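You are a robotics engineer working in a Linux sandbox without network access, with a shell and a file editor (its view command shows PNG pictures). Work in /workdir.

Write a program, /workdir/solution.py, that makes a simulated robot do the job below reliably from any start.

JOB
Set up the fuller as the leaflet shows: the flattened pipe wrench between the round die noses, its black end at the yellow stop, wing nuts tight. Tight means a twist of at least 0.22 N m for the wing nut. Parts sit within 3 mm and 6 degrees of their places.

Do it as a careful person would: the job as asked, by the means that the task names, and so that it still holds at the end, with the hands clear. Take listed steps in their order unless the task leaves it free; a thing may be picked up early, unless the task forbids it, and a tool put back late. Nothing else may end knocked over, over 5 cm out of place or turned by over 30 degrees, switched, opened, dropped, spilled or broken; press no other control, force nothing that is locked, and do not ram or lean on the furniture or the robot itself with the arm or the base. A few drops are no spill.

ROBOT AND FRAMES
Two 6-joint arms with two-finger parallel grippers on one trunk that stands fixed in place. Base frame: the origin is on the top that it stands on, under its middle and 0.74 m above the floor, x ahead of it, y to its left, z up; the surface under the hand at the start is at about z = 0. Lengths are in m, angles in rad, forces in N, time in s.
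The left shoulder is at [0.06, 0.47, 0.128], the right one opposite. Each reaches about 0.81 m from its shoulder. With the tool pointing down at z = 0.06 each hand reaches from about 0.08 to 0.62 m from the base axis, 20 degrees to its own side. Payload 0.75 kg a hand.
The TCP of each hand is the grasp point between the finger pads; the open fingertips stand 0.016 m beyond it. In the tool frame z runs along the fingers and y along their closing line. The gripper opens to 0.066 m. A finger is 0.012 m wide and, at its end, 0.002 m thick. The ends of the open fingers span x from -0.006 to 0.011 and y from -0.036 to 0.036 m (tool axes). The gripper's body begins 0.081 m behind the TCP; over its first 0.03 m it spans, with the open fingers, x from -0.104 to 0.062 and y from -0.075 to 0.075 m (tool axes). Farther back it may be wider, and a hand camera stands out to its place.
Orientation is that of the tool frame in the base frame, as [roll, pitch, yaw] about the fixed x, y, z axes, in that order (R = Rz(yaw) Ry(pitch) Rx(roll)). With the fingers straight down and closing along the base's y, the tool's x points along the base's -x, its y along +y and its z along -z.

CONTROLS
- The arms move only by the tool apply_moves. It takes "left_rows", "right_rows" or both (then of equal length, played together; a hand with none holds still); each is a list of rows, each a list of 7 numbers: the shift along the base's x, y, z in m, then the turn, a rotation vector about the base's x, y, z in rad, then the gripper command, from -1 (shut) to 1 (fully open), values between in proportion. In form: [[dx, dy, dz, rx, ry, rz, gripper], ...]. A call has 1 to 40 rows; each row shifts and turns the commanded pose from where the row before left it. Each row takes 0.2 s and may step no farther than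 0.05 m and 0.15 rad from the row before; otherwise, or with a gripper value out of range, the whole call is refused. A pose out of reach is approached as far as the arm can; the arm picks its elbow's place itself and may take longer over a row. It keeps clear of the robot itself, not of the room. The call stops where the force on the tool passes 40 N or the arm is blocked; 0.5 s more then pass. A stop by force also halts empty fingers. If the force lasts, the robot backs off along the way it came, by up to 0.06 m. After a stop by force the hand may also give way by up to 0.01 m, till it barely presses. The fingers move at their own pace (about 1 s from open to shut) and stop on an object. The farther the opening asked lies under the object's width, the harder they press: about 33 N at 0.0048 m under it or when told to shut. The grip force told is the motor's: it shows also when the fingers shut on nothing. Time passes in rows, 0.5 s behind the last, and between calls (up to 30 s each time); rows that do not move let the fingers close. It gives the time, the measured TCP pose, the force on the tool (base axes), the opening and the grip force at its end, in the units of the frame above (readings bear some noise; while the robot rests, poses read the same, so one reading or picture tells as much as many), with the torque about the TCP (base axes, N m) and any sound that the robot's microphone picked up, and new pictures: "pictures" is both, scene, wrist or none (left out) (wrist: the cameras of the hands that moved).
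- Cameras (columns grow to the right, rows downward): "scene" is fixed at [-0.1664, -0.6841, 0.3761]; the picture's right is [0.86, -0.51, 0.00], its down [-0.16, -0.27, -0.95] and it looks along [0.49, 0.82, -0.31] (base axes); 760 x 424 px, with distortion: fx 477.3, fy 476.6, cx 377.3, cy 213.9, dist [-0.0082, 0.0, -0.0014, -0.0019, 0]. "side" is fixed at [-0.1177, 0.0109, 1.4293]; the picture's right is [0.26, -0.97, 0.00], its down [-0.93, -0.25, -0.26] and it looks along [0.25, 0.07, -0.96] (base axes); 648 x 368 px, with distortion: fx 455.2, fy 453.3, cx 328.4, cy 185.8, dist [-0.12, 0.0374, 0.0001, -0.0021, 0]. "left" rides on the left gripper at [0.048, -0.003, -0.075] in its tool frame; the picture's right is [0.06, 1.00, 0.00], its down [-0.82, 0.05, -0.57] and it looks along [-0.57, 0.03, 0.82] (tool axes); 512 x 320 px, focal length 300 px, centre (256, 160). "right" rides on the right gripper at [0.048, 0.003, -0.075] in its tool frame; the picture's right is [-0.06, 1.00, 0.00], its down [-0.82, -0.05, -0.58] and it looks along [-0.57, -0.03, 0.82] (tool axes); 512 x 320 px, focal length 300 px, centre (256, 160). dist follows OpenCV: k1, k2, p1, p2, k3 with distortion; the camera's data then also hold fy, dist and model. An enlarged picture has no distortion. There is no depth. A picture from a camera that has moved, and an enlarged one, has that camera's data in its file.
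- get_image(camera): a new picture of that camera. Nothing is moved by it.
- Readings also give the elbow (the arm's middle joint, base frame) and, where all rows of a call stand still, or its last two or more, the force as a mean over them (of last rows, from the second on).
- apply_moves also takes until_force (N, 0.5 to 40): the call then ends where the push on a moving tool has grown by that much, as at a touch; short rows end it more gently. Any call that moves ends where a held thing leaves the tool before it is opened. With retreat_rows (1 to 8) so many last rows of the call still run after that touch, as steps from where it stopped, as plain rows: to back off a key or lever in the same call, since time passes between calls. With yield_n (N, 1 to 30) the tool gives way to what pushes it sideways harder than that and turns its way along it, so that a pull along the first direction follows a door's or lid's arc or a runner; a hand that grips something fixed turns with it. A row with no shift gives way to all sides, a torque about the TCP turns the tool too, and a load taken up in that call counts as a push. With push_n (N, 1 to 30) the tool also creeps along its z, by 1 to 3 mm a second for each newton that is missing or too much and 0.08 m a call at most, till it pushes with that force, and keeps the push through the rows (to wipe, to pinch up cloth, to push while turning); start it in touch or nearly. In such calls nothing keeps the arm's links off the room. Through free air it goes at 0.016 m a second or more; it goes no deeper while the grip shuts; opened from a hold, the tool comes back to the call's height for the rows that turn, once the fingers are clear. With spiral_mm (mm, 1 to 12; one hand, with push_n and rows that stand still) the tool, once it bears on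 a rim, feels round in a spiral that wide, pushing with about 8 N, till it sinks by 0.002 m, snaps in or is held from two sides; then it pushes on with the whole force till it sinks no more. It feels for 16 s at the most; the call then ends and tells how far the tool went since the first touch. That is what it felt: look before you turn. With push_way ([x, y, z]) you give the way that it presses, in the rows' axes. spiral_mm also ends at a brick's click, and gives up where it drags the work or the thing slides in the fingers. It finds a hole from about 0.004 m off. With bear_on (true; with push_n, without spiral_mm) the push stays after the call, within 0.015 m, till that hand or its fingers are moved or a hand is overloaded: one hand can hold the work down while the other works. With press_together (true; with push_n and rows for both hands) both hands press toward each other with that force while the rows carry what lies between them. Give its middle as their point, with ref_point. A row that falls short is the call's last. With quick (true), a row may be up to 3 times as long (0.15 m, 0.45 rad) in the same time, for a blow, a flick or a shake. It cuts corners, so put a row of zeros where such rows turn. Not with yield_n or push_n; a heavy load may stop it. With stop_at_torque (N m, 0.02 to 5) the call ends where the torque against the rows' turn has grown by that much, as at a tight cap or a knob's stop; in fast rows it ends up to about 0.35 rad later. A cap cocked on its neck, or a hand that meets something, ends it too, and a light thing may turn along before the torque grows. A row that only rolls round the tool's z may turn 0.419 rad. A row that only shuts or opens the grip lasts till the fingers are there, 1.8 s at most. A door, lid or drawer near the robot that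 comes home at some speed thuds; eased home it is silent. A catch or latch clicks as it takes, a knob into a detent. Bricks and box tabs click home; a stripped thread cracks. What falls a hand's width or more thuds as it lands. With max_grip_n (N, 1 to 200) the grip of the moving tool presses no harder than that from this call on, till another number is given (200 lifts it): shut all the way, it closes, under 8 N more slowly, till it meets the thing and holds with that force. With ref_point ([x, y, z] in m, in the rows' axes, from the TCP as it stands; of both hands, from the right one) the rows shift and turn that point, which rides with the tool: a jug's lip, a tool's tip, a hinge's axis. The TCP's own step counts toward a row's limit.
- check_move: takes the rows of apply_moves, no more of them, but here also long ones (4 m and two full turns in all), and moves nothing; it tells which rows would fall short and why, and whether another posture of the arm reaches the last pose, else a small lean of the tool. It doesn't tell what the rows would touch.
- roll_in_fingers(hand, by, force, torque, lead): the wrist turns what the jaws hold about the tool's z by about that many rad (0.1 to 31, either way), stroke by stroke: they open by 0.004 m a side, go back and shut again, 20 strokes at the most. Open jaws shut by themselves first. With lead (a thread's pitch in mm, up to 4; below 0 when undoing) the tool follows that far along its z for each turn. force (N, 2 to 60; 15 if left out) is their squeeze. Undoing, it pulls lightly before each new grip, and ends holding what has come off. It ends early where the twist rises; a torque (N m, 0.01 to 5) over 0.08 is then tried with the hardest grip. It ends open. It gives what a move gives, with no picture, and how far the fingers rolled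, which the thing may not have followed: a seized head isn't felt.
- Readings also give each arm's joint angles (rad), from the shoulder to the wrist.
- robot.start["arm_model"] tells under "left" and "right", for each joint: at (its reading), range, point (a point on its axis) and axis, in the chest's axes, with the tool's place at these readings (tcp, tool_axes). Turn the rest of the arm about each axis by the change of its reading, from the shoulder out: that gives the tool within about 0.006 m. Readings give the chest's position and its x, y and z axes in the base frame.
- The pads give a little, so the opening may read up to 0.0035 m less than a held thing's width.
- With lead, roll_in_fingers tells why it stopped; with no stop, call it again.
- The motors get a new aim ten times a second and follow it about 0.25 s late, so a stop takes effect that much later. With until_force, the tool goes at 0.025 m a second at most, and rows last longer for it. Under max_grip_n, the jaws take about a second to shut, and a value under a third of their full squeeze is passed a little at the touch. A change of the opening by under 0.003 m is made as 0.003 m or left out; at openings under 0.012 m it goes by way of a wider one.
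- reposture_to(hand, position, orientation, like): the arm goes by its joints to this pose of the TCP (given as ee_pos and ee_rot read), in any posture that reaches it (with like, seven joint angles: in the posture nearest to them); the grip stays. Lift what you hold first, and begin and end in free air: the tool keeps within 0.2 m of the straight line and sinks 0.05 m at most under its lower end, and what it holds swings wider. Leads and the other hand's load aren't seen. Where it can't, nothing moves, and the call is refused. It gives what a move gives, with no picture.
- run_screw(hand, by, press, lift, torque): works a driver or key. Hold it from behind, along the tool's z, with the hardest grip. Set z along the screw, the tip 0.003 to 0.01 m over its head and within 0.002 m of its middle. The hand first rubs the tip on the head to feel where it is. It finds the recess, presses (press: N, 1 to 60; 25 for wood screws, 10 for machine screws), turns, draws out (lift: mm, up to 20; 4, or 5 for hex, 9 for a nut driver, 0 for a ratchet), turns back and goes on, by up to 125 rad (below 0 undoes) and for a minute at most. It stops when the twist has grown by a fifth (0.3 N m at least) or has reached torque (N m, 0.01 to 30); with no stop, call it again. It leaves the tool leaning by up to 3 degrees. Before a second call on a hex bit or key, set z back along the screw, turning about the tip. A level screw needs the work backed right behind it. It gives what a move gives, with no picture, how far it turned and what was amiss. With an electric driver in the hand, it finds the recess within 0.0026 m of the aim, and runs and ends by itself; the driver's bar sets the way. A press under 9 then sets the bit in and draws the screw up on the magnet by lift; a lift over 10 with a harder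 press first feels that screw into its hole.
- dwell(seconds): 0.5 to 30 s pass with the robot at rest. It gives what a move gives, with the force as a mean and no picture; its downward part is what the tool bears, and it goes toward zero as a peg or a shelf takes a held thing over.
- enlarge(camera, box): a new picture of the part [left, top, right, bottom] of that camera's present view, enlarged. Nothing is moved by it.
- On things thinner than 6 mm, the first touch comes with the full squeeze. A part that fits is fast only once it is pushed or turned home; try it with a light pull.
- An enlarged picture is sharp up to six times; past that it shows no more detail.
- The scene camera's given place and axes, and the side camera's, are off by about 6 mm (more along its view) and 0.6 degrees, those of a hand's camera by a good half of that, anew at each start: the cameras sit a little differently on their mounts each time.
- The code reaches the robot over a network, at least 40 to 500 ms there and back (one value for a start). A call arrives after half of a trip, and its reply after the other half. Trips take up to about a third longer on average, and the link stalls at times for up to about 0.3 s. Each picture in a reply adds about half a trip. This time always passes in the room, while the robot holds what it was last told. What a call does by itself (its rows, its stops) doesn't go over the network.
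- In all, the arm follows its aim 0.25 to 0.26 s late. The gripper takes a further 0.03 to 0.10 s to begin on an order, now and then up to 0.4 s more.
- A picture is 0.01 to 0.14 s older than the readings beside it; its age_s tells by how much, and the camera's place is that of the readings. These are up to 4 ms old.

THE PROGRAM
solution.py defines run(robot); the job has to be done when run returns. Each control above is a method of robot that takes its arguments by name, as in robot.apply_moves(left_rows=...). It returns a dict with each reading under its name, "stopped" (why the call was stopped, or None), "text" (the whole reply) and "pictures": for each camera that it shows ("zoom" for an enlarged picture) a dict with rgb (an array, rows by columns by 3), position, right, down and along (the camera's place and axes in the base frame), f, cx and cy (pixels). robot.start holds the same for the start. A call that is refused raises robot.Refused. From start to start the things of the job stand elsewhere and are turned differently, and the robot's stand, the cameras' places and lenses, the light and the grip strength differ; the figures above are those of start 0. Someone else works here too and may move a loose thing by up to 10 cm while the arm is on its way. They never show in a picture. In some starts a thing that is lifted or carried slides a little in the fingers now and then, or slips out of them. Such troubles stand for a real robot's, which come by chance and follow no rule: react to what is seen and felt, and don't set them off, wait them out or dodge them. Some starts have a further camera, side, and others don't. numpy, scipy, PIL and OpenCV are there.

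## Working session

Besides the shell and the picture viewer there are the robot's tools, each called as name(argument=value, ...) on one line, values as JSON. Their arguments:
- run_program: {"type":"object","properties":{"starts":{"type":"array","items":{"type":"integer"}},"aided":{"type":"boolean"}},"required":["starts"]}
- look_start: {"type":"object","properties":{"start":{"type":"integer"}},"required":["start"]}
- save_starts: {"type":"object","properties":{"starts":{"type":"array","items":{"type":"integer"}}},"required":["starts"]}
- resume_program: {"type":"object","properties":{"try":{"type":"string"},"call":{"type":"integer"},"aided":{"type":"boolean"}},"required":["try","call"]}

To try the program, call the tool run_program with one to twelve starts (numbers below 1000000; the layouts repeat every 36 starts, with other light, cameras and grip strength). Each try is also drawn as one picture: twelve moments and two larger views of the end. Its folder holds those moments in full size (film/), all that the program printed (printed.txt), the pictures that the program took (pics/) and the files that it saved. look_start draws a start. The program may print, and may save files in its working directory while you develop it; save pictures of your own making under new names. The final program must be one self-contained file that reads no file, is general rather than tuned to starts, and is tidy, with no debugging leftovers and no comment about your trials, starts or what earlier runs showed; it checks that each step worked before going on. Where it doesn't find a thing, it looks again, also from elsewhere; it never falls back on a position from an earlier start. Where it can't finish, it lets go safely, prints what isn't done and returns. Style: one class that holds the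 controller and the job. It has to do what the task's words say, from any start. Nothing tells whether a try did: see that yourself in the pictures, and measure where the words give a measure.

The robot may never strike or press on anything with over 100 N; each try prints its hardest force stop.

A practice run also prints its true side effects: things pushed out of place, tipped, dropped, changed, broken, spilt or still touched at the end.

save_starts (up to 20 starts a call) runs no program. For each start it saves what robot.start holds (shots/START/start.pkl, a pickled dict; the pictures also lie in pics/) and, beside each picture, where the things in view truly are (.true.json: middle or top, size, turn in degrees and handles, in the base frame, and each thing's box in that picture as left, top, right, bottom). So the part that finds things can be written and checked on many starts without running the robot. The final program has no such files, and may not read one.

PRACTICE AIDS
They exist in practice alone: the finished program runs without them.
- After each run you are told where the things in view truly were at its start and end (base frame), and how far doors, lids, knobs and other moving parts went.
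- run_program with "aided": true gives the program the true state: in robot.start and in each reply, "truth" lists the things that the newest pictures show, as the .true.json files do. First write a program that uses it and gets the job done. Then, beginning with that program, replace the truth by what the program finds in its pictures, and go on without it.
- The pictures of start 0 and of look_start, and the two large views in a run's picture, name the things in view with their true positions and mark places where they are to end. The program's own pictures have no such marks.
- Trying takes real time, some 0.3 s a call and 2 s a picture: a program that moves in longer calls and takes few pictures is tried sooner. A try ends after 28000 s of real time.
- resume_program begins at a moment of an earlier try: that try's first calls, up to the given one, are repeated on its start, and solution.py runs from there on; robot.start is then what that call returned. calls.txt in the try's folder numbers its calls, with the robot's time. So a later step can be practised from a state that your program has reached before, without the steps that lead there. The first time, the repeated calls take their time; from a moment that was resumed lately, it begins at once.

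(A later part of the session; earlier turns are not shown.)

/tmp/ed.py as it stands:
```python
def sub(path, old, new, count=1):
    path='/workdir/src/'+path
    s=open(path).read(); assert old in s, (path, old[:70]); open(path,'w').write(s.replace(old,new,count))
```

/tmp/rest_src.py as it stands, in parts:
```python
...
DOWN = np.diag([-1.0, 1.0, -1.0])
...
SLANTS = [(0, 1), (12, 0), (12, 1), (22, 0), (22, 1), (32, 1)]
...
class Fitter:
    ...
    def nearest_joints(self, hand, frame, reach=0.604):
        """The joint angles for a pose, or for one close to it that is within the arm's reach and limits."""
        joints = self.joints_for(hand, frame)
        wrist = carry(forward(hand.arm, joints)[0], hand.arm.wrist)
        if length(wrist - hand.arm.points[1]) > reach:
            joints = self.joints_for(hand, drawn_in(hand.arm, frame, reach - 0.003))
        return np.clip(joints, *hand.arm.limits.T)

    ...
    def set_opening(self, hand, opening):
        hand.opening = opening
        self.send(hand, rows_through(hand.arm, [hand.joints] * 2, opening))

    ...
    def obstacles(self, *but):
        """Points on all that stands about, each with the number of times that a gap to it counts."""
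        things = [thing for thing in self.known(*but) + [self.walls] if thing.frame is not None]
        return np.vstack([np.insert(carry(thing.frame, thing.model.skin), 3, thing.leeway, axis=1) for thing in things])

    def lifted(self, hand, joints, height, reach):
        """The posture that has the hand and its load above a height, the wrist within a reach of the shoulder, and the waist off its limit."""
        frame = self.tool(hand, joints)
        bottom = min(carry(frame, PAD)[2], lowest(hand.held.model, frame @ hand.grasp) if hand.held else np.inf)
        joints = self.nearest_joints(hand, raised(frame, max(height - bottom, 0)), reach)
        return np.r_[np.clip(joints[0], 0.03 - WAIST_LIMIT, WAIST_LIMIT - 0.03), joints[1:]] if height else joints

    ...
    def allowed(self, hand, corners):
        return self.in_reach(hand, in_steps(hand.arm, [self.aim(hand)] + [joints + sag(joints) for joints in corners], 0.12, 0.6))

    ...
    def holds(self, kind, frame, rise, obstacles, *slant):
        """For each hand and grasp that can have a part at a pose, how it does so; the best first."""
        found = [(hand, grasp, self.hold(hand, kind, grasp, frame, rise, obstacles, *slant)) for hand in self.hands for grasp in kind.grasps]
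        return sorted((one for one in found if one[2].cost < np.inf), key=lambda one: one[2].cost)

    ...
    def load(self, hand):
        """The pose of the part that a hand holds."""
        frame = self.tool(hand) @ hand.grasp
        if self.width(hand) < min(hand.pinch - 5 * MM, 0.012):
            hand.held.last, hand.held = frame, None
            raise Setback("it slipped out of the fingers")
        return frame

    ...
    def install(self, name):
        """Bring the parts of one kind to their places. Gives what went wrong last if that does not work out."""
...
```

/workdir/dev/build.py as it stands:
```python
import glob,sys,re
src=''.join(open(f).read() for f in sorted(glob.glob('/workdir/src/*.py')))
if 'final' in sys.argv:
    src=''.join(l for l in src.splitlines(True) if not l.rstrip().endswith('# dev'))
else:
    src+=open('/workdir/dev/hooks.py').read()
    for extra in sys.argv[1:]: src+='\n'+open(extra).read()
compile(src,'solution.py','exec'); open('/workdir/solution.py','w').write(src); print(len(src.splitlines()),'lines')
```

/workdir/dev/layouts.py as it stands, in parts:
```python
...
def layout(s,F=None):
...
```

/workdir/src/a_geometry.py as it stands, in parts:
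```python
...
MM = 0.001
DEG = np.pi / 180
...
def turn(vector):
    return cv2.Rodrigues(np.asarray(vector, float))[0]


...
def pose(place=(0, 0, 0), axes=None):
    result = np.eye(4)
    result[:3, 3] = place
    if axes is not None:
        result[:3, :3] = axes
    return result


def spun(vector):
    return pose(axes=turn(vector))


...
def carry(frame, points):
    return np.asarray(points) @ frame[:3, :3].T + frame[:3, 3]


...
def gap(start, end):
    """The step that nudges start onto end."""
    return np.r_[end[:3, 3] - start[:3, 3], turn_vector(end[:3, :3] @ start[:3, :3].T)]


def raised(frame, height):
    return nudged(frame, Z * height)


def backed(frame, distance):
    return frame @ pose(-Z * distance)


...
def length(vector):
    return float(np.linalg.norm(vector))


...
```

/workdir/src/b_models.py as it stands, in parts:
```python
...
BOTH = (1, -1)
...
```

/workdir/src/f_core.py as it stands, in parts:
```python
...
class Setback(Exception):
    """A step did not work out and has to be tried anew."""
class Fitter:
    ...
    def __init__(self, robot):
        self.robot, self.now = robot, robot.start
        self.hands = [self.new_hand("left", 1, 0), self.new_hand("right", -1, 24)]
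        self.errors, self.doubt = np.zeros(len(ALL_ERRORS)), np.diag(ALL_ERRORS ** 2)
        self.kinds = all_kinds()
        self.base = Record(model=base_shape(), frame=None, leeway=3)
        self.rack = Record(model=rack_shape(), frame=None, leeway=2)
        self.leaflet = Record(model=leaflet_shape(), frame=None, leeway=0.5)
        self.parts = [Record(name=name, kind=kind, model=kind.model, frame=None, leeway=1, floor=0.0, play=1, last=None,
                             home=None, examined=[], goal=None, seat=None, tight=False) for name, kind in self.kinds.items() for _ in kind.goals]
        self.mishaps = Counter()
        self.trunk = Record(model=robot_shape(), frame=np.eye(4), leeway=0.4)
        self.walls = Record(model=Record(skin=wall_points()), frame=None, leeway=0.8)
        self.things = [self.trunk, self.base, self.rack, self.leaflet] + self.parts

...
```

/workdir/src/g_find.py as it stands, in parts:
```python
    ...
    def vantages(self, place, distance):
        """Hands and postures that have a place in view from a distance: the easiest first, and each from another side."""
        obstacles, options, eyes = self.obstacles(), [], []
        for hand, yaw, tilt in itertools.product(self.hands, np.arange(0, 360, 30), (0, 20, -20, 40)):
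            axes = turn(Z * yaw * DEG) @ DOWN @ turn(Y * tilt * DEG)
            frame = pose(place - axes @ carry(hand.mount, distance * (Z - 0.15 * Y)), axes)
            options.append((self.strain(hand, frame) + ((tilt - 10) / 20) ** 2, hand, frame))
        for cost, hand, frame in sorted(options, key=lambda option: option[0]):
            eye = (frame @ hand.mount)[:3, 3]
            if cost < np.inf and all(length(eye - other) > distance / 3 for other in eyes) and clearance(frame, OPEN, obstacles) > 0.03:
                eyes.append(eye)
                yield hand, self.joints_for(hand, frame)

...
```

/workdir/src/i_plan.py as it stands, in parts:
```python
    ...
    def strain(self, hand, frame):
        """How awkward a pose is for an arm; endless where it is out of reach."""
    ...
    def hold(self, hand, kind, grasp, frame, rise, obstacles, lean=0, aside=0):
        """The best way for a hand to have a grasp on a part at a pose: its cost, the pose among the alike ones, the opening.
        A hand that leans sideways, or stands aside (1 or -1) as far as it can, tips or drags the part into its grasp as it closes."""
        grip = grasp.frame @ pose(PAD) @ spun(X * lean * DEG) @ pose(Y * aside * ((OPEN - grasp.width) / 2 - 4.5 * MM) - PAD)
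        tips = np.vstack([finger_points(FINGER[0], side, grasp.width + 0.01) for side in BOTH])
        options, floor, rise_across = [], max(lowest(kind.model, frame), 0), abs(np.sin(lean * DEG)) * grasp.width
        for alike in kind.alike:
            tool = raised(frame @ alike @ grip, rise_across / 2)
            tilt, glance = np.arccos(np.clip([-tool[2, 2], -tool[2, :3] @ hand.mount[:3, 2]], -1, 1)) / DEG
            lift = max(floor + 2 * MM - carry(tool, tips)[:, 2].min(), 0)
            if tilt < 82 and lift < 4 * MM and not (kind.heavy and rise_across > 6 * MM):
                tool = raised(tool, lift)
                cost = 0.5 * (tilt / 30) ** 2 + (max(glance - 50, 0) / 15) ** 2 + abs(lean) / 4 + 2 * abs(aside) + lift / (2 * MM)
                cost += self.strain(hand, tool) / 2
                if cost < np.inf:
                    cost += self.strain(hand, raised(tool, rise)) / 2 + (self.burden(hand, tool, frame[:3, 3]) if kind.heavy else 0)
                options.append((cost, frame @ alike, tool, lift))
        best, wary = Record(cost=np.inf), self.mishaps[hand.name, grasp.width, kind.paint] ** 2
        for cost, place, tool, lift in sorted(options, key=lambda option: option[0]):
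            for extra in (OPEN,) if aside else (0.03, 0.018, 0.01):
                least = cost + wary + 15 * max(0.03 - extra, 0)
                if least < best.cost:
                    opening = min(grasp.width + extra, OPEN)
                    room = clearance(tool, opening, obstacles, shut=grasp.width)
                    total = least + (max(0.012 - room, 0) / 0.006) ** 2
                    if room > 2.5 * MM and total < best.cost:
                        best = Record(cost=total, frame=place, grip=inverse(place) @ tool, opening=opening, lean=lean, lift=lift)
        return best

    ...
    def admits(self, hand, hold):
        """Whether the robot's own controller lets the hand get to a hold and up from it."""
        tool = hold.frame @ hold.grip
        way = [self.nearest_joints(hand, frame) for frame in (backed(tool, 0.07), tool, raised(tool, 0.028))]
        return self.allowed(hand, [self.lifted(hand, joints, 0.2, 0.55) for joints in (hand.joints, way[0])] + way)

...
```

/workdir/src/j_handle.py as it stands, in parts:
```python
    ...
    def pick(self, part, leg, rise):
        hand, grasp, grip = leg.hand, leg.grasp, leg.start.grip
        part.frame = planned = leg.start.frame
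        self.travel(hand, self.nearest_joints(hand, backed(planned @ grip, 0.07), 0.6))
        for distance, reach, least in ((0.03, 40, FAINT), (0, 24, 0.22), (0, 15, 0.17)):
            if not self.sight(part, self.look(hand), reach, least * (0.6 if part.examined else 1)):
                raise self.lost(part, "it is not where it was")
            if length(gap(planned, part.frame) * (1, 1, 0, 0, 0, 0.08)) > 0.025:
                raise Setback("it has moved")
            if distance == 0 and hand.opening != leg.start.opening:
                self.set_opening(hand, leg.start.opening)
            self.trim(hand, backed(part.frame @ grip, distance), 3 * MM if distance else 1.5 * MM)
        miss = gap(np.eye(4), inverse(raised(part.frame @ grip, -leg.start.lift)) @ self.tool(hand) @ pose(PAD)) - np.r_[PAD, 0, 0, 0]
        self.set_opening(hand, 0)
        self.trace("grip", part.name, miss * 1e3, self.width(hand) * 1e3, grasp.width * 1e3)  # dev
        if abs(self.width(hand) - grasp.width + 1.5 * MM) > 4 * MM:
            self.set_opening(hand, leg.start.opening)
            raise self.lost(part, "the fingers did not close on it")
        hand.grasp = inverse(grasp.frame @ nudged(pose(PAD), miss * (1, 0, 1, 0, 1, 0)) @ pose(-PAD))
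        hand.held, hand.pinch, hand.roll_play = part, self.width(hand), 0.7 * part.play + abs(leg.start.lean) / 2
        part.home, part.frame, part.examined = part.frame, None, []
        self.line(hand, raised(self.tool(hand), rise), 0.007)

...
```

```bash
cd /workdir; cat dev/hooks.py; cat dev/tr.sh; cat dev/layouts.py | head -30; grep -n -E "LEG|SETBACK|refused|checkpoint|CHECK" runs/035_start111/trace.txt | cut -c1-200 | head -40
```

```text
# ---- development hooks
import pickle, traceback, time, os
np.set_printoptions(linewidth=200, suppress=True, precision=1)
class Recorder:
    def __init__(self, robot):
        self.r, self.start, self.Refused, self.n = robot, robot.start, robot.Refused, 0
        self.log = [("start", {}, self.bare(robot.start))]
    def bare(self, reply):
        return {k: ({c: {a: b for a, b in p.items() if a != "rgb"} for c, p in v.items()} if k == "pictures" else v) for k, v in reply.items()}
    def __getattr__(self, name):
        def call(**kw):
            self.n += 1
            if self.n > globals().get("MAX_CALLS", 1300) or self.log[-1][2].get("t", 0) - self.start["t"] > globals().get("MAX_TIME", 2600):
                print("DEV LIMIT"); raise KeyboardInterrupt
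            reply = getattr(self.r, name)(**kw)
            self.log.append((name, kw, self.bare(reply)))
            return reply
        return call
def _trace(self, *words):
    with open("trace.txt", "a") as f:
        print("%d %.0fs" % (getattr(self.robot, "n", 0), self.now["t"]), *(("%.2f" % w) if isinstance(w, (float, np.floating)) else w for w in words), file=f)
def _snap(self, view, label, model, frame, others, score, step):
    self.trace("  " + label, float(score), step * 1e3)
    im = np.clip(255 * (np.clip(view.rgb, 0, 9) * np.array([.72, .6, .44])) ** 0.7, 0, 255).astype(np.uint8)[:, :, ::-1].copy()
    for u in outline(view, model, frame, others).pixels:
        cv2.circle(im, (int(u[0] * 16), int(u[1] * 16)), 8, (255, 0, 255), -1, cv2.LINE_AA, 4)
    cv2.putText(im, "%d %s %.2f" % (self.robot.n, label, score), (4, 312), 0, 0.55, (0, 255, 255), 1)
    cv2.imwrite("s%04d_%s.jpg" % (self.robot.n, label.replace(" ", "_")), im, [1, 88])
def _finds(self, label, finds, views=(), kind=None, others=()):
    if finds or views: self.trace(label, [(round(float(f.score), 2), (f.frame[:3, 3] * 1e3).round().astype(int).tolist(), f.frame[2, :3].round(1).tolist(), round(f.floor * 1e3)) for f in finds[:3]])
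    for i, v in enumerate(views if finds else ()):
        im = np.clip(255 * (np.clip(v.rgb, 0, 9) * np.array([.72, .6, .44])) ** 0.7, 0, 255).astype(np.uint8)[:, :, ::-1].copy()
        for u in outline(v, kind.model, finds[0].frame, others).pixels:
            cv2.circle(im, (int(u[0] * 16), int(u[1] * 16)), 8, (255, 0, 255), -1, cv2.LINE_AA, 4)
        cv2.putText(im, "%d exam %.2f" % (self.robot.n, finds[0].score), (4, 312), 0, 0.55, (0, 255, 255), 1)
        cv2.imwrite("s%04d_exam%d.jpg" % (self.robot.n, i), im, [1, 88])
Fitter.trace_finds = _finds
def _checkpoint(self, label):
    self.trace("CHECKPOINT", label)
    pickle.dump({k: v for k, v in vars(self).items() if k not in ("robot", "views", "now")}, open("c%04d.pkl" % self.robot.n, "wb"))
GL = []
import copy, sys
STATES = {}
_look = Fitter.look
def _look2(F, hand):
    v = _look(F, hand)
    STATES[F.robot.n] = dict(errors=F.errors.copy(), doubt=F.doubt.copy(), things=[{k: copy.copy(x) for k, x in vars(t).items() if k in ('frame', 'floor', 'seat', 'leeway', 'tight', 'last')} for t in F.things],
        hands=[dict(grasp=h.grasp, held=h.held and [p is h.held for p in F.parts].index(True), pinch=getattr(h, 'pinch', 0), roll_play=getattr(h, 'roll_play', 1), joints=h.joints, opening=h.opening) for h in F.hands],
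        by=sys._getframe(1).f_code.co_name)
    return v
Fitter.look = _look2
Fitter.trace, Fitter.snap, Fitter.checkpoint = _trace, _snap, _checkpoint
def resumed(rec):
    F = Fitter.__new__(Fitter); vars(F).update(pickle.load(open(RESUME, "rb"))); F.robot, F.now = rec, rec.start
    return F
def run(robot):
    rec = Recorder(robot); F = resumed(rec) if "RESUME" in globals() else Fitter(rec); t0 = time.process_time()
    try:
        EXPERIMENT(F) if "EXPERIMENT" in globals() else F.work()
    except KeyboardInterrupt:
        pass
    except Exception:
        F.trace(traceback.format_exc()); print("CRASH", traceback.format_exc()[-300:])
    F.trace("END cpu", time.process_time() - t0)
    pickle.dump(GL, open("glides.pkl", "wb")); pickle.dump(STATES, open("states.pkl", "wb"))
    pickle.dump(rec.log, open("log.pkl", "wb"))
#!/bin/bash
# tr.sh RUN [from-pattern] [exclude] [width] : compact trace
sed -n "/${2:-.}/,\$p" /workdir/runs/$1/trace.txt | grep -v "${3:-base True\|CHECKP\|base False 0.00}" | sed 's/\[ */[/g; s/  */ /g; s/\. / /g; s/\.\]/]/g' | cut -c1-${4:-170}
exec(open('/workdir/dev/v.py').read())
import json
NM={'guide':'guide','stock rest':'rest','wrench':'wrench','sleeve':'sleeve','wing nut':'nut','short die':'short','long die':'long'}
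def truth_of(s):
    T={}
    for f in glob.glob(f'/workdir/shots/{s}/pics/*.true.json'):
        d=json.load(open(f)); d=d if isinstance(d,list) else d.get('things',d.get('truth'))
        for t in d: T[(t['name'],round(t['centre'][0],2),round(t['centre'][1],2))]=t
    return truth_frames({'truth':list(T.values())})
def layout(s,F=None):
    st=pickle.load(open(f'/workdir/shots/{s}/start.pkl','rb')); F=Fitter(Record(start=st)); TR=truth_of(s); used=set()
    for p in F.parts:
        for i,(n,T) in enumerate(TR):
            if n==NM[p.name] and i not in used: p.frame=T; used.add(i); break
    D=dict(TR)
    if 'short' not in D and 'long' in D: D['short']=pose(D['long'][:3,3]+[-.07,.08,0]); D['rack']=pose(D['long'][:3,3]*[1,1,0]+[-.035,.04,0])
    if 'rack' not in D: return None
    F.rack.frame=D['rack']; F.base.frame=pose(D['short'][:3,3]*[1,1,0]+[.031,.28,0]); F.leaflet.frame=D.get('leaflet')
    for p in F.parts:
        if p.name in RACK_SLOTS: p.frame=F.rack.frame@RACK_SLOTS[p.name]; p.floor=0.004
    F.trace=F.snap=lambda *a:None
    return F
if __name__=='__main__':
  for s in range(36):
    F=layout(s)
    if F is None: print(s,'no rack'); continue
    out=[]
    for p in F.parts:
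        if p.frame is None: out.append(p.name+' unseen'); continue
        c=carry(p.frame,[0.025*(p.name=='wrench'),0,0]); side=np.sign(c[1]); d=c[:2]-(.06,.47*side); r=length(d); w=np.degrees(np.arctan2(-side*d[1],d[0]))
7:31 50s CHECKPOINT short die
8:33 50s LEG short die right 0.74 True 44.00 10.00 start 0.57 lean 0 
29:67 114s CHECKPOINT short die
30:67 114s CHECKPOINT stock rest
31:72 120s LEG stock rest left 1.03 True 42.00 10.00 start 0.18 lean 0 
49:100 157s CHECKPOINT stock rest
50:100 157s CHECKPOINT wrench
51:114 157s LEG wrench left 10.63 False 24.00 0.00 start 4.88 lean 12 
60:129 186s SETBACK the way there is blocked
61:132 191s CHECKPOINT wrench
63:144 200s CHECKPOINT wrench
64:146 200s LEG wrench left 4.21 True 24.00 10.00 start 1.30 lean 0 
83:181 271s CHECKPOINT wrench
84:181 271s CHECKPOINT sleeve
85:182 271s refused right hand would fall short: row 13 (row 13: the arm would meet the robot's body; short by 0.029 m and 0.0 rad; another posture of the arm reaches the last pose)
86:183 271s refused right hand would fall short: row 13, 14 (row 13: the arm would meet the robot's body; short by 0.034 m and 0.0 rad; another posture of the arm reaches the last pose)
87:184 271s refused right hand would fall short: row 13, 14 (row 13: the arm would meet the robot's body; short by 0.007 m and 0.0 rad; another posture of the arm reaches the last pose)
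88:185 271s refused right hand would fall short: row 13, 14 (row 13: the arm would meet the robot's body; short by 0.015 m and 0.0 rad; no clear posture reaches the last pose from here)
89:186 271s refused right hand would fall short: row 12 (row 12: the arm would meet the robot's body; short by 0.018 m and 0.0 rad; another posture of the arm reaches the last pose)
90:187 271s refused right hand would fall short: row 12 (row 12: the arm would meet the robot's body; short by 0.032 m and 0.0 rad; another posture of the arm reaches the last pose)
91:188 271s refused right hand would fall short: row 11 (row 11: the arm would meet the robot's body; short by 0.029 m and 0.0 rad; another posture of the arm reaches the last pose)
92:189 271s refused right hand would fall short: row 12 (row 12: the arm would meet the robot's body; short by 0.049 m and 0.0 rad; another posture of the arm reaches the last pose)
93:190 271s refused right hand would fall short: row 12, 13 (row 12: the arm would meet the robot's body; short by 0.02 m and 0.0 rad; another posture of the arm reaches the last pose)
94:191 271s refused right hand would fall short: row 12, 13 (row 12: the arm would meet the robot's body; short by 0.02 m and 0.0 rad; no clear posture reaches the last pose from here)
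95:192 271s refused right hand would fall short: row 13, 14 (row 13: the arm would meet the robot's body; short by 0.026 m and 0.0 rad; no clear posture reaches the last pose from here; it does with t
96:193 271s refused right hand would fall short: row 12 (row 12: the arm would meet the robot's body; short by 0.022 m and 0.0 rad; another posture of the arm reaches the last pose)
97:194 271s refused right hand would fall short: row 12 (row 12: the arm would meet the robot's body; short by 0.035 m and 0.0 rad; another posture of the arm reaches the last pose)
98:195 271s refused right hand would fall short: row 12, 13 (row 12: the arm would meet the robot's body; short by 0.04 m and 0.0 rad; another posture of the arm reaches the last pose)
99:196 271s refused right hand would fall short: row 12, 13 (row 12: the arm would meet the robot's body; short by 0.051 m and 0.0 rad; another posture of the arm reaches the last pose)
100:197 271s refused right hand would fall short: row 12, 13 (row 12: the arm would meet the robot's body; short by 0.051 m and 0.0 rad; no clear posture reaches the last pose from here; it does with 
101:200 271s refused right hand would fall short: row 12 (row 12: the arm would meet the robot's body; short by 0.028 m and 0.0 rad; another posture of the arm reaches the last pose)
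102:201 271s refused right hand would fall short: row 12 (row 12: the arm would meet the robot's body; short by 0.041 m and 0.0 rad; another posture of the arm reaches the last pose)
103:203 271s refused right hand would fall short: row 12 (row 12: the arm would meet the robot's body; short by 0.007 m and 0.0 rad; another posture of the arm reaches the last pose)
104:204 271s refused right hand would fall short: row 12, 13 (row 12: the arm would meet the robot's body; short by 0.016 m and 0.0 rad; another posture of the arm reaches the last pose)
105:205 271s refused right hand would fall short: row 12, 13 (row 12: the arm would meet the robot's body; short by 0.016 m and 0.0 rad; another posture of the arm reaches the last pose)
106:210 327s LEG sleeve right 0.01 True 22.00 0.00 start 0.01 lean 0 
129:241 368s CHECKPOINT sleeve
130:242 368s refused right hand would fall short: row 9 (row 9: the arm would meet the robot's body; short by 0.033 m and 0.0 rad; another posture of the arm reaches the last pose)
131:243 368s refused right hand would fall short: row 9, 10 (row 9: the arm would meet the robot's body; short by 0.04 m and 0.0 rad; another posture of the arm reaches the last pose)
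132:244 368s refused right hand would fall short: row 9, 10 (row 9: the arm would meet the robot's body; short by 0.012 m and 0.0 rad; another posture of the arm reaches the last pose)
```

```bash
cd /workdir; cat dev/x_cand.py; sed -n '/^242 368s/,$p' runs/035_start111/trace.txt | grep -v refused | grep -v "base True" | cut -c1-180 | head -40; ls runs/035_start111/c0*.pkl | head -20
```

```text
def EXPERIMENT(F):
    F.trace=lambda *a:None; out={}
    for s,(name,C) in pickle.load(open('/workdir/dev/cand.pkl','rb')).items():
        h=F.hands[name=='right']
        out[s]=[(c,F.allowed(h,[F.lifted(h,h.joints,0.2,0.55),F.lifted(h,F.joints_for(h,c[6]),0.2,0.55),F.joints_for(h,c[6])]),F.robot.log[-1][2]['text'][:200],F.joints_for(h,c[6])) for c in C]
    pickle.dump(out,open('cand_out.pkl','wb'))
267 368s LEG sleeve right 38.44 False 22.00 20.00 start 26.96 lean -22 
267 368s tight route 0.99
271 423s   sight sleeve p0.85 0.49 [-2.8 -0.3 -0.5  1.3  0.5  2.5]
273 425s   sight sleeve p0.72 0.45 [-0.9 -0.2  0.3  0.7 -0.1 -0.3]
278 430s   sight sleeve p0.80 0.54 [-0.5 -0.3  0.2 -3.  -2.  -0.3]
283 435s grip sleeve [ 0.9  0.8 -6.3 -5.7 -3.5 -3.2] 0.00 22.00
284 437s SETBACK the fingers did not close on it
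285 438s CHECKPOINT sleeve
285 438s tight route 1.77
289 447s examine [(0.61, [-77, -335, 11], [-1.0, 0.0, -0.0], 0), (0.54, [-158, -296, 11], [-1.0, -0.0, 0.0], 0), (0.4, [-99, -330, 10], [0.9, 0.0, 0.4], 0)]
289 447s CHECKPOINT sleeve
289 447s SETBACK no hand can take it
289 447s CHECKPOINT sleeve
323 526s sleeve [(0.19, [465, -267, 0], [-0.0, 0.0, 1.0], 0), (0.19, [-80, -316, 0], [0.0, -0.0, 1.0], 0), (0.18, [578, 396, 0], [0.0, 0.0, 1.0], 0)]
338 548s examine [(0.24, [594, 419, 11], [-1.0, -0.0, 0.0], 0), (0.21, [601, 540, 11], [-1.0, 0.0, 0.0], 0), (0.19, [581, 573, 57], [0.8, 0.0, -0.5], 18)]
369 612s sleeve [(0.09, [375, -136, 0], [-0.0, 0.0, 1.0], 0), (0.08, [341, 42, 0], [0.0, 0.0, 1.0], 0), (0.08, [336, -38, 0], [-0.0, 0.0, 1.0], 0)]
403 668s sleeve [(0.2, [-94, -326, 0], [-0.0, 0.0, 1.0], 0), (0.13, [155, -452, 0], [-0.0, 0.0, 1.0], 0), (0.07, [135, -52, 0], [0.0, -0.0, 1.0], 0)]
416 693s examine [(0.21, [121, -311, 34], [0.9, 0.0, -0.4], 0), (0.16, [382, -413, 11], [1.0, 0.0, 0.0], 0), (0.16, [-4, -570, 30], [-1.0, 0.0, 0.0], 19)]
428 712s examine [(0.65, [-78, -336, 11], [1.0, 0.0, -0.0], 0), (0.51, [-117, -148, 39], [0.9, -0.0, -0.5], 2), (0.4, [-157, -138, 11], [-1.0, 0.0, -0.0], 0)]
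428 712s CHECKPOINT sleeve
428 712s SETBACK no hand can take it
428 712s CHECKPOINT sleeve
462 793s sleeve [(0.21, [466, -267, 0], [-0.0, 0.0, 1.0], 0), (0.2, [-81, -319, 0], [-0.0, -0.0, 1.0], 0), (0.17, [582, 398, 0], [0.0, -0.0, 1.0], 0)]
496 848s sleeve [(0.14, [378, -17, 0], [-0.0, -0.0, 1.0], 0), (0.11, [332, -42, 0], [-0.0, 0.0, 1.0], 0), (0.1, [145, -42, 0], [0.0, -0.0, 1.0], 0)]
508 871s examine [(0.19, [316, -156, 11], [-1.0, -0.0, -0.0], 0), (0.18, [345, -132, 14], [-1.0, 0.0, 0.0], 3), (0.16, [266, -164, 48], [0.9, 0.1, -0.5], 13)]
520 894s examine [(0.28, [149, -27, 44], [0.8, 0.0, -0.5], 6), (0.2, [226, -139, 11], [-1.0, 0.0, 0.0], 0), (0.2, [203, -318, 53], [0.5, -0.0, -0.9], 0)]
535 922s examine [(0.25, [-168, -119, 11], [-1.0, -0.0, 0.1], 0), (0.19, [-169, -129, 9], [0.9, -0.0, 0.5], 0), (0.17, [201, 147, 32], [-1.0, -0.0, 0.1], 21)]
566 976s sleeve [(0.18, [-88, -337, 0], [0.0, 0.0, 1.0], 0), (0.12, [152, -476, 0], [-0.0, 0.0, 1.0], 0), (0.08, [-140, 252, 0], [0.0, 0.0, 1.0], 0)]
578 994s examine [(0.23, [-55, -540, 11], [-1.0, -0.0, -0.0], 0), (0.23, [405, -272, 14], [1.0, 0.0, -0.1], 0), (0.15, [397, -411, 11], [-1.0, 0.0, -0.0], 0)]
602 1016s examine [(0.28, [434, -287, 39], [0.8, 0.1, -0.6], 0), (0.24, [405, -276, 17], [-1.0, -0.0, 0.0], 7)]
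636 1071s sleeve [(0.19, [416, -276, 0], [0.0, 0.0, 1.0], 0), (0.16, [301, 640, 0], [-0.0, 0.0, 1.0], 0), (0.15, [598, 400, 0], [0.0, 0.0, 1.0], 0)]
651 1092s examine [(0.23, [551, 539, 11], [-1.0, -0.0, 0.0], 0), (0.22, [602, 594, 11], [-1.0, -0.0, -0.0], 0), (0.2, [588, 418, 24], [1.0, -0.0, -0.1], 10)]
663 1123s examine [(0.21, [449, 619, 30], [0.9, 0.0, 0.5], 20), (0.2, [533, 443, 11], [-1.0, 0.0, 0.0], 0), (0.2, [448, 622, 11], [-1.0, -0.0, -0.0], 0)]
675 1151s examine [(0.44, [243, 640, 0], [-0.0, -0.0, 1.0], 0), (0.39, [251, 619, 20], [0.0, -0.1, 1.0], 20), (0.29, [553, 589, 11], [-1.0, -0.0, -0.0], 0)]
675 1151s SETBACK it is nowhere to be seen
676 1162s CHECKPOINT sleeve
707 1207s sleeve [(0.2, [578, 394, 0], [0.0, 0.0, 1.0], 0), (0.18, [411, -269, 0], [0.0, 0.0, 1.0], 0), (0.16, [-81, -317, 0], [-0.0, -0.0, 1.0], 0)]
719 1226s examine [(0.32, [408, -277, 16], [1.0, -0.0, 0.0], 5), (0.16, [591, -364, 0], [-0.0, -0.0, 1.0], 0), (0.13, [602, -392, 11], [-1.0, 0.0, 0.0], 0)]
734 1252s examine [(0.22, [569, 381, 11], [-1.0, 0.0, -0.0], 0), (0.2, [550, 550, 11], [-1.0, -0.0, 0.0], 0), (0.2, [593, 381, 11], [-1.0, -0.0, -0.0], 0)]
765 1314s sleeve [(0.13, [159, -475, 0], [-0.0, 0.0, 1.0], 0), (0.11, [376, -151, 0], [-0.0, -0.0, 1.0], 0), (0.09, [145, -43, 0], [0.0, 0.0, 1.0], 0)]
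runs/035_start111/c0031.pkl
runs/035_start111/c0067.pkl
runs/035_start111/c0100.pkl
runs/035_start111/c0132.pkl
runs/035_start111/c0144.pkl
runs/035_start111/c0181.pkl
runs/035_start111/c0241.pkl
runs/035_start111/c0285.pkl
runs/035_start111/c0289.pkl
runs/035_start111/c0428.pkl
runs/035_start111/c0676.pkl
runs/035_start111/c0872.pkl
```

```bash
cd /workdir; cp -r src /tmp/src_bak7; cat > dev/x_l3.py <<'E'
RESUME='/workdir/runs/035_start111/c0241.pkl'
MAX_CALLS=2000
def EXPERIMENT(F):
    part=[p for p in F.parts if p.name=='sleeve' and p.goal is None][0]
    print(part.frame[:3,3])
    h=F.hands[1]; obstacles=F.obstacles(part); out=[]
    tr=F.trace; F.trace=lambda *a:None
    slants=[(0,0)]+[(s*l,s*a) for l,a in SLANTS for s in BOTH]
    C=[]
    for spin,(lean,aside) in itertools.product((0,7.5),slants):
        for hand,grasp,start in F.holds(part.kind, part.frame@spun(Z*spin*DEG),0.025,obstacles,lean,aside):
            C.append((start.cost,spin,lean,aside,grasp,start))
    C.sort(key=lambda c:c[0]); print(len(C))
    for cost,spin,lean,aside,grasp,start in C[:260]:
        tool=start.frame@start.grip
        way=[F.nearest_joints(h,f) for f in [backed(tool,b) for b in (0.07,0.05,0.03,0.02,0.01,0.005,0)]+[raised(tool,u) for u in (0.014,0.028)]]
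        pre=[F.lifted(h,j,0.2,0.55) for j in (h.joints,way[0])]
        ok=F.allowed(h,pre+way); txt=F.robot.log[-1][2]['text']; n=len(F.robot.log[-1][1]['right_rows'])
        out.append((cost,spin,lean,aside,tool,ok,txt[:120],n,way))
    pickle.dump(out,open('l3.pkl','wb'))
E
python3 dev/build.py dev/x_l3.py
```

```text
1885 lines
```

resume_program(try="035_start111", call=241)

```text
start 111: the program ran to its end; ended at 396 s after 47 calls; force stops 0; side effects: none; picture: runs/036_start111/film.png
truly, at the start (base frame, m): short round-nosed die middle [0.25, -0.3, 0.021], turned -90.0 degrees; stock rest middle [0.163, 0.035, 0.023], turned -9.0 degrees; flattened pipe wrench middle [0.081, 0.245, 0.008], turned 21.0 degrees; die guide middle [0.269, 0.189, 0.013], turned -23.0 degrees; long round-nosed die middle [0.32, -0.38, 0.036], turned -90.0 degrees; spacer sleeve middle [-0.06, -0.34, 0.027], turned -139.0 degrees; spacer sleeve middle [0.186, -0.08, 0.027], turned 62.0 degrees; wing nut middle [0.098, -0.276, 0.012], turned -54.0 degrees; wing nut middle [0.193, -0.265, 0.012], turned -95.0 degrees; short flat die middle [0.25, -0.38, 0.021], turned -90.0 degrees; long flat die middle [0.32, -0.3, 0.036], turned -90.0 degrees; work gloves middle [0.611, 0.467, 0.013], turned -90.0 degrees
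truly, at the end (base frame, m): short round-nosed die middle [0.28, -0.02, 0.029], turned -90.0 degrees; stock rest middle [0.18, -0.02, 0.035], turned -90.0 degrees; flattened pipe wrench middle [0.217, -0.03, 0.054], turned -90.0 degrees; die guide middle [0.269, 0.189, 0.013], turned -23.0 degrees; long round-nosed die middle [0.32, -0.38, 0.036], turned -90.0 degrees; spacer sleeve middle [-0.06, -0.34, 0.027], turned -139.0 degrees; spacer sleeve middle [0.28, -0.095, 0.039], turned 17.0 degrees; wing nut middle [0.098, -0.276, 0.012], turned -54.0 degrees; wing nut middle [0.193, -0.265, 0.012], turned -95.0 degrees; leaflet middle [0.492, -0.07, 0.133], turned -90.0 degrees; long flat die middle [0.32, -0.3, 0.036], turned -90.0 degrees; short flat die middle [0.25, -0.38, 0.021], turned -90.0 degrees; work gloves middle [0.611, 0.467, 0.013], turned -90.0 degrees
[-0.1 -0.3 -0. ]
47
```

```bash
cd /workdir; python3 - <<'E'
import pickle,numpy as np
np.set_printoptions(precision=2,suppress=True,linewidth=200)
for cost,spin,lean,aside,tool,ok,txt,n,way in pickle.load(open('runs/036_start111/l3.pkl','rb')):
    print('%.1f'%cost,spin,lean,aside,'OK ' if ok else 'no ',n,'z',tool[:3,2],'y',tool[:3,1],'waist',np.array([w[0] for w in way])[[0,2,6,8]],txt[29:60] if not ok else '')
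E
```

```text
16.7 7.5 -12 -1 no  14 z [-0.77 -0.1  -0.63] y [ 0.02 -0.99  0.13] waist [1.06 1.2  1.32 1.32] row 8, 9, 10, 11, 12, 13 (row 8
16.8 0 0 -1 no  16 z [-0.84 -0.21 -0.5 ] y [ 0.24 -0.97 -0.  ] waist [1.06 1.18 1.29 1.29] row 11, 12, 13, 14, 15 (row 11:
17.5 7.5 -12 -1 no  15 z [-0.77 -0.1  -0.63] y [ 0.02 -0.99  0.13] waist [1.06 1.2  1.32 1.32] row 9, 10, 11, 12, 13, 14 (row 
17.8 0 0 -1 no  16 z [-0.84 -0.21 -0.5 ] y [ 0.24 -0.97 -0.  ] waist [1.06 1.18 1.29 1.29] row 10, 11, 12, 13, 14, 15, 16 
18.0 7.5 0 0 no  16 z [-0.81 -0.32 -0.5 ] y [ 0.37 -0.93 -0.  ] waist [1.11 1.22 1.31 1.31] row 11, 12, 13, 14, 15, 16 (row
18.8 0 -22 -1 no  15 z [-0.79 -0.17 -0.59] y [ 0.02 -0.97  0.24] waist [1.09 1.21 1.32 1.32] row 10, 11, 12, 13, 14 (row 10:
19.3 0 -22 -1 no  15 z [-0.79 -0.17 -0.59] y [ 0.02 -0.97  0.24] waist [1.09 1.21 1.32 1.32] row 9, 10, 11, 12, 13, 14 (row 
19.7 7.5 -32 -1 OK  14 z [-0.76 -0.08 -0.65] y [-0.26 -0.88  0.4 ] waist [1.04 1.18 1.3  1.3 ] 
19.9 0 -22 0 no  14 z [-0.79 -0.17 -0.59] y [ 0.02 -0.97  0.24] waist [1.05 1.18 1.3  1.3 ] row 8, 9, 10, 11, 12, 13 (row 8
20.1 7.5 -22 -1 no  15 z [-0.8  -0.06 -0.59] y [-0.1  -0.97  0.24] waist [0.99 1.13 1.26 1.26] row 10, 11, 12, 13, 14 (row 10:
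20.2 7.5 -32 -1 no  15 z [-0.76 -0.08 -0.65] y [-0.26 -0.88  0.4 ] waist [1.04 1.18 1.3  1.3 ] row 11, 12, 13 (row 11: the arm
20.4 0 -12 -1 no  16 z [-0.85 -0.19 -0.49] y [ 0.17 -0.98  0.1 ] waist [1.04 1.16 1.27 1.27] row 12, 13, 14 (row 12: the arm
20.9 7.5 -12 0 no  16 z [-0.82 -0.3  -0.49] y [ 0.29 -0.95  0.1 ] waist [1.09 1.2  1.3  1.3 ] row 10, 11, 12, 13, 14, 15, 16 
21.1 0 -12 -1 no  16 z [-0.85 -0.19 -0.49] y [ 0.17 -0.98  0.1 ] waist [1.04 1.16 1.27 1.27] row 10, 11, 12, 13, 14, 15 (row
21.2 7.5 -22 -1 no  15 z [-0.8  -0.06 -0.59] y [-0.1  -0.97  0.24] waist [0.99 1.13 1.26 1.26] row 9, 10, 11, 12, 13, 14 (row 
21.2 7.5 -32 -1 OK  15 z [-0.81 -0.23 -0.54] y [ 0.04 -0.94  0.34] waist [1.1  1.21 1.32 1.32] 
21.3 0 -22 -1 no  15 z [-0.79 -0.17 -0.59] y [ 0.02 -0.97  0.24] waist [1.09 1.21 1.32 1.32] row 8, 9, 10, 11, 12, 13, 14, 1
21.4 0 -22 0 no  15 z [-0.79 -0.17 -0.59] y [ 0.02 -0.97  0.24] waist [1.05 1.18 1.3  1.3 ] row 8, 9, 10, 11, 12, 13, 14 (r
21.6 7.5 0 -1 no  16 z [-0.87 -0.35 -0.34] y [ 0.37 -0.93 -0.  ] waist [1.1  1.21 1.3  1.3 ] row 13, 14 (row 13: the arm wou
21.7 7.5 -32 -1 OK  15 z [-0.81 -0.23 -0.54] y [ 0.04 -0.94  0.34] waist [1.1  1.21 1.32 1.32] 
21.7 7.5 -12 0 no  16 z [-0.82 -0.3  -0.49] y [ 0.29 -0.95  0.1 ] waist [1.09 1.2  1.3  1.3 ] row 10, 11, 12, 13, 14, 15, 16 
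22.3 7.5 -22 -1 no  16 z [-0.85 -0.25 -0.46] y [ 0.19 -0.96  0.19] waist [1.07 1.19 1.29 1.29] row 12, 13, 14 (row 12: the arm
22.5 0 -32 -1 no  15 z [-0.83 -0.12 -0.54] y [-0.09 -0.94  0.34] waist [1.   1.13 1.25 1.25] row 10, 11, 12, 13, 14 (row 10:
22.6 7.5 -22 -1 no  16 z [-0.85 -0.25 -0.46] y [ 0.19 -0.96  0.19] waist [1.07 1.19 1.29 1.29] row 11, 12, 13, 14, 15 (row 11:
22.7 0 -22 0 no  16 z [-0.81 -0.36 -0.46] y [ 0.31 -0.93  0.18] waist [1.13 1.23 1.32 1.32] row 11, 12, 13, 14, 15, 16 (row
23.1 0 -22 0 no  16 z [-0.81 -0.36 -0.46] y [ 0.31 -0.93  0.18] waist [1.13 1.23 1.32 1.32] row 11, 12, 13, 14, 15, 16 (row
23.5 0 -32 -1 no  15 z [-0.83 -0.12 -0.54] y [-0.09 -0.94  0.34] waist [1.   1.13 1.25 1.25] row 9, 10, 11, 12, 13, 14 (row 
24.5 0 -22 -1 no  15 z [-0.88 -0.14 -0.46] y [ 0.06 -0.98  0.19] waist [0.97 1.1  1.22 1.22] row 8, 9, 10, 11, 12, 13, 14, 1
24.8 0 -32 -1 no  16 z [-0.85 -0.31 -0.42] y [ 0.21 -0.94  0.26] waist [1.1  1.21 1.3  1.3 ] row 14 (row 14: the arm would m
24.9 7.5 -22 0 no  16 z [-0.85 -0.25 -0.46] y [ 0.19 -0.96  0.19] waist [1.03 1.14 1.25 1.25] row 9, 10, 11, 12, 13, 14, 15, 
25.0 0 -12 0 no  16 z [-0.84 -0.43 -0.33] y [ 0.43 -0.9   0.07] waist [1.12 1.22 1.3  1.3 ] row 12, 13, 14, 15, 16 (row 12:
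25.2 7.5 -12 -1 no  16 z [-0.89 -0.31 -0.33] y [ 0.31 -0.95  0.07] waist [1.07 1.18 1.27 1.27] row 13, 14, 15, 16 (row 13: the
25.2 0 -32 -1 no  16 z [-0.85 -0.31 -0.42] y [ 0.21 -0.94  0.26] waist [1.1  1.21 1.3  1.3 ] row 12, 13, 14 (row 12: the arm
25.3 0 -22 -1 no  15 z [-0.88 -0.14 -0.46] y [ 0.06 -0.98  0.19] waist [0.97 1.1  1.22 1.22] row 8, 9, 10, 11, 12, 13, 14, 1
25.5 7.5 -12 -1 no  16 z [-0.89 -0.31 -0.33] y [ 0.31 -0.95  0.07] waist [1.07 1.18 1.27 1.27] row 12, 13, 14, 15, 16 (row 12:
25.6 0 -12 0 no  16 z [-0.84 -0.43 -0.33] y [ 0.43 -0.9   0.07] waist [1.12 1.22 1.3  1.3 ] row 12, 13, 14, 15, 16 (row 12:
26.7 7.5 -32 -1 no  15 z [-0.89 -0.2  -0.42] y [ 0.09 -0.96  0.26] waist [1.   1.12 1.23 1.23] row 9, 10, 11, 12, 13, 14, 15 (
27.0 0 -22 -1 OK  16 z [-0.88 -0.36 -0.32] y [ 0.34 -0.93  0.13] waist [1.11 1.21 1.3  1.3 ] 
27.4 0 -22 -1 OK  16 z [-0.88 -0.36 -0.32] y [ 0.34 -0.93  0.13] waist [1.11 1.21 1.3  1.3 ] 
27.7 7.5 -32 -1 no  15 z [-0.89 -0.2  -0.42] y [ 0.09 -0.96  0.26] waist [1.   1.12 1.23 1.23] row 9, 10, 11, 12, 13, 14, 15 (
29.0 7.5 -22 -1 no  16 z [-0.92 -0.24 -0.32] y [ 0.21 -0.97  0.13] waist [1.   1.12 1.22 1.22] row 11, 12, 13, 14, 15, 16 (row
29.6 0 -22 0 no  16 z [-0.88 -0.36 -0.32] y [ 0.34 -0.93  0.13] waist [1.06 1.16 1.25 1.25] row 11, 12, 13, 14, 15, 16 (row
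29.7 7.5 -32 -1 OK  16 z [-0.87 -0.41 -0.29] y [ 0.37 -0.91  0.18] waist [1.14 1.23 1.32 1.32] 
29.9 7.5 -22 -1 no  16 z [-0.92 -0.24 -0.32] y [ 0.21 -0.97  0.13] waist [1.   1.12 1.22 1.22] row 11, 12, 13, 14, 15, 16 (row
30.3 7.5 -32 -1 OK  16 z [-0.87 -0.41 -0.29] y [ 0.37 -0.91  0.18] waist [1.14 1.23 1.32 1.32] 
31.2 0 -32 -1 no  16 z [-0.91 -0.29 -0.29] y [ 0.25 -0.95  0.18] waist [1.04 1.14 1.24 1.24] row 12, 13, 14, 15, 16 (row 12:
31.7 0 -32 -1 no  16 z [-0.91 -0.29 -0.29] y [ 0.25 -0.95  0.18] waist [1.04 1.14 1.24 1.24] row 12, 13, 14, 15, 16 (row 12:
```

```bash
cd /workdir; python3 - <<'E'
exec(open('/tmp/ed.py').read())
sub('i_plan.py','''        way = [self.nearest_joints(hand, frame) for frame in (backed(tool, 0.07), tool, raised(tool, 0.028))]
''','''        frames = [backed(tool, back * MM) for back in (70, 45, 30, 20, 12, 6, 0)] + [raised(tool, up * MM) for up in (14, 28)]
        way = [self.nearest_joints(hand, frame) for frame in frames]
''')
sub('i_plan.py','''                cost += self.strain(hand, tool) / 2
''','''                cost += self.strain(hand, tool) / 2 + sum(8 for other in self.shunned if length(gap(tool, other) * (1, 1, 1, 0.1, 0.1, 0.1)) < 0.015)
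''')
sub('f_core.py','''        self.mishaps = Counter()
''','''        self.mishaps, self.shunned = Counter(), []
''')
sub('j_handle.py','''        self.set_opening(hand, 0)
        self.trace("grip"''','''        if length(miss[[0, 2]]) > 5 * MM:
            self.trace("short", miss * 1e3)  # dev
            self.shunned.append(planned @ grip)
            raise Setback("the hand does not get to it")
        self.set_opening(hand, 0)
        self.trace("grip"''')
sub('g_find.py','''        for hand, yaw, tilt in itertools.product(self.hands, np.arange(0, 360, 30), (0, 20, -20, 40)):
            axes = turn(Z * yaw * DEG) @ DOWN @ turn(Y * tilt * DEG)
            frame = pose(place - axes @ carry(hand.mount, distance * (Z - 0.15 * Y)), axes)
            options.append((self.strain(hand, frame) + ((tilt - 10) / 20) ** 2, hand, frame))
''','''        for hand, yaw, tilt, farther in itertools.product(self.hands, np.arange(0, 360, 30), (0, 20, -20, 40, -30), (0, 0.3)):
            axes = turn(Z * yaw * DEG) @ DOWN @ turn(Y * tilt * DEG)
            frame = pose(place - axes @ carry(hand.mount, (1 + farther) * distance * (Z - 0.15 * Y)), axes)
            options.append((self.strain(hand, frame) + ((tilt - 10) / 20) ** 2 + 20 * farther, hand, frame))
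''')
E
sed -i 's/F.robot, F.now = rec, rec.start$/F.robot, F.now = rec, rec.start; vars(F).setdefault("shunned", [])/' dev/hooks.py
python3 dev/build.py; cat > /tmp/tv.py <<'E'
exec(open('/workdir/dev/layouts.py').read().split("if __name__")[0])
F=layout(3)
np.set_printoptions(precision=2,suppress=True)
for place in ([-0.06,-0.34,0],[-0.078,-0.336,0],[-0.1,0.3,0],[0.3,0,0]):
    t=time.time(); V=list(itertools.islice(F.vantages(np.array(place),0.27),6)); print(place,len(V),'%.1fs'%(time.time()-t))
    for h,j in V:
        e=F.tool(h,j)@h.mount; print('  ',h.name,e[:3,3],'d %.2f'%length(e[:3,3]-place),'along',e[:3,2],j)
E
python3 /tmp/tv.py
```

```text
1869 lines
[-0.06, -0.34, 0] 5 0.1s
   right [ 0.   -0.33  0.27] d 0.27 along [-0.08 -0.04 -1.  ] [ 1.15 -0.69  2.48  0.63  1.66  1.1 ]
   right [ 0.14 -0.23  0.15] d 0.27 along [-0.8  -0.42 -0.42] [ 1.2  -0.17  2.26  0.32  1.47 -2.57]
   right [ 0.2  -0.35  0.24] d 0.35 along [-0.82  0.04 -0.57] [ 0.74 -0.58  2.26  0.23  1.72 -2.4 ]
   right [ 0.17 -0.22  0.24] d 0.35 along [-0.73 -0.38 -0.57] [ 1.18 -0.27  2.02  0.21  1.67 -2.5 ]
   right [ 0.16 -0.48  0.24] d 0.35 along [-0.69  0.44 -0.57] [-0.04 -0.92  2.42  0.17  1.94 -2.62]
[-0.078, -0.336, 0] 6 0.1s
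   right [-0.02 -0.33  0.27] d 0.27 along [-0.08 -0.04 -1.  ] [ 1.27 -0.7   2.49  0.66  1.59  1.2 ]
   right [ 0.12 -0.23  0.15] d 0.27 along [-0.8  -0.42 -0.42] [ 1.27 -0.17  2.27  0.35  1.45 -2.51]
   right [ 0.18 -0.35  0.24] d 0.35 along [-0.82  0.04 -0.57] [ 0.83 -0.62  2.29  0.26  1.71 -2.31]
   right [ 0.15 -0.22  0.24] d 0.35 along [-0.73 -0.38 -0.57] [ 1.25 -0.28  2.03  0.23  1.65 -2.43]
   right [-0.   -0.37  0.35] d 0.35 along [-0.09  0.01 -1.  ] [ 0.8  -1.06  2.35  0.73  1.94  1.57]
   right [ 0.14 -0.47  0.24] d 0.35 along [-0.69  0.44 -0.57] [ 0.01 -0.99  2.44  0.19  1.99 -2.56]
[-0.1, 0.3, 0] 3 0.0s
   left [0.16 0.31 0.24] d 0.35 along [-0.82 -0.03 -0.57] [ 1.04 -0.55  2.25  0.3   1.63 -2.11]
   left [0.12 0.44 0.24] d 0.35 along [-0.69 -0.44 -0.57] [ 0.57 -1.03  2.45  0.32  1.87 -1.98]
   left [0.16 0.16 0.2 ] d 0.35 along [-0.8   0.43 -0.42] [ 1.22  0.01  1.9   0.33  1.64 -2.49]
[0.3, 0, 0] 6 0.1s
   left [0.23 0.1  0.24] d 0.27 along [ 0.32 -0.48 -0.82] [ 1.12  0.33  1.31 -0.    1.5   0.07]
   right [ 0.23 -0.1   0.24] d 0.27 along [ 0.32  0.48 -0.82] [1.12 0.34 1.31 0.   1.5  0.07]
   right [0.18 0.01 0.24] d 0.27 along [ 0.58 -0.04 -0.82] [1.23 0.53 1.   0.   1.61 1.23]
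   right [ 0.33 -0.01  0.27] d 0.27 along [-0.26  0.04 -0.96] [ 1.2   0.52  1.01 -0.33  1.49 -1.94]
   left [0.19 0.17 0.19] d 0.27 along [ 0.44 -0.69 -0.57] [ 1.14 -0.02  1.96 -0.04  0.86  0.11]
   right [ 0.19 -0.17  0.19] d 0.27 along [ 0.44  0.69 -0.57] [ 1.14 -0.02  1.96 -0.04  0.86  0.12]
```

```bash
cd /workdir; cat > /tmp/x_res.py <<'E'
RESUME='/workdir/runs/035_start111/c0241.pkl'
MAX_CALLS=350
def EXPERIMENT(F):
    print(F.install('sleeve'))
E
python3 dev/build.py /tmp/x_res.py
```

```text
1874 lines
```

resume_program(try="035_start111", call=241)

```text
start 111: the program ran to its end; ended at 1084 s after 350 calls; force stops 0; side effects: none; picture: runs/037_start111/film.png
truly, at the start (base frame, m): short round-nosed die middle [0.25, -0.3, 0.021], turned -90.0 degrees; stock rest middle [0.163, 0.035, 0.023], turned -9.0 degrees; flattened pipe wrench middle [0.081, 0.245, 0.008], turned 21.0 degrees; die guide middle [0.269, 0.189, 0.013], turned -23.0 degrees; long round-nosed die middle [0.32, -0.38, 0.036], turned -90.0 degrees; spacer sleeve middle [-0.06, -0.34, 0.027], turned -139.0 degrees; spacer sleeve middle [0.186, -0.08, 0.027], turned 62.0 degrees; wing nut middle [0.098, -0.276, 0.012], turned -54.0 degrees; wing nut middle [0.193, -0.265, 0.012], turned -95.0 degrees; short flat die middle [0.25, -0.38, 0.021], turned -90.0 degrees; long flat die middle [0.32, -0.3, 0.036], turned -90.0 degrees; work gloves middle [0.611, 0.467, 0.013], turned -90.0 degrees
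truly, at the end (base frame, m): short round-nosed die middle [0.28, -0.02, 0.029], turned -90.0 degrees; stock rest middle [0.18, -0.02, 0.035], turned -90.0 degrees; flattened pipe wrench middle [0.217, -0.03, 0.054], turned -90.0 degrees; die guide middle [0.269, 0.189, 0.013], turned -23.0 degrees; long round-nosed die middle [0.32, -0.38, 0.036], turned -90.0 degrees; spacer sleeve middle [-0.06, -0.34, 0.027], turned -139.0 degrees; spacer sleeve middle [0.28, -0.095, 0.039], turned 17.0 degrees; wing nut middle [0.098, -0.276, 0.012], turned -54.0 degrees; wing nut middle [0.193, -0.265, 0.012], turned -95.0 degrees; short flat die middle [0.25, -0.38, 0.021], turned -90.0 degrees; long flat die middle [0.32, -0.3, 0.036], turned -90.0 degrees; work gloves middle [0.611, 0.467, 0.013], turned -90.0 degrees
DEV LIMIT
```

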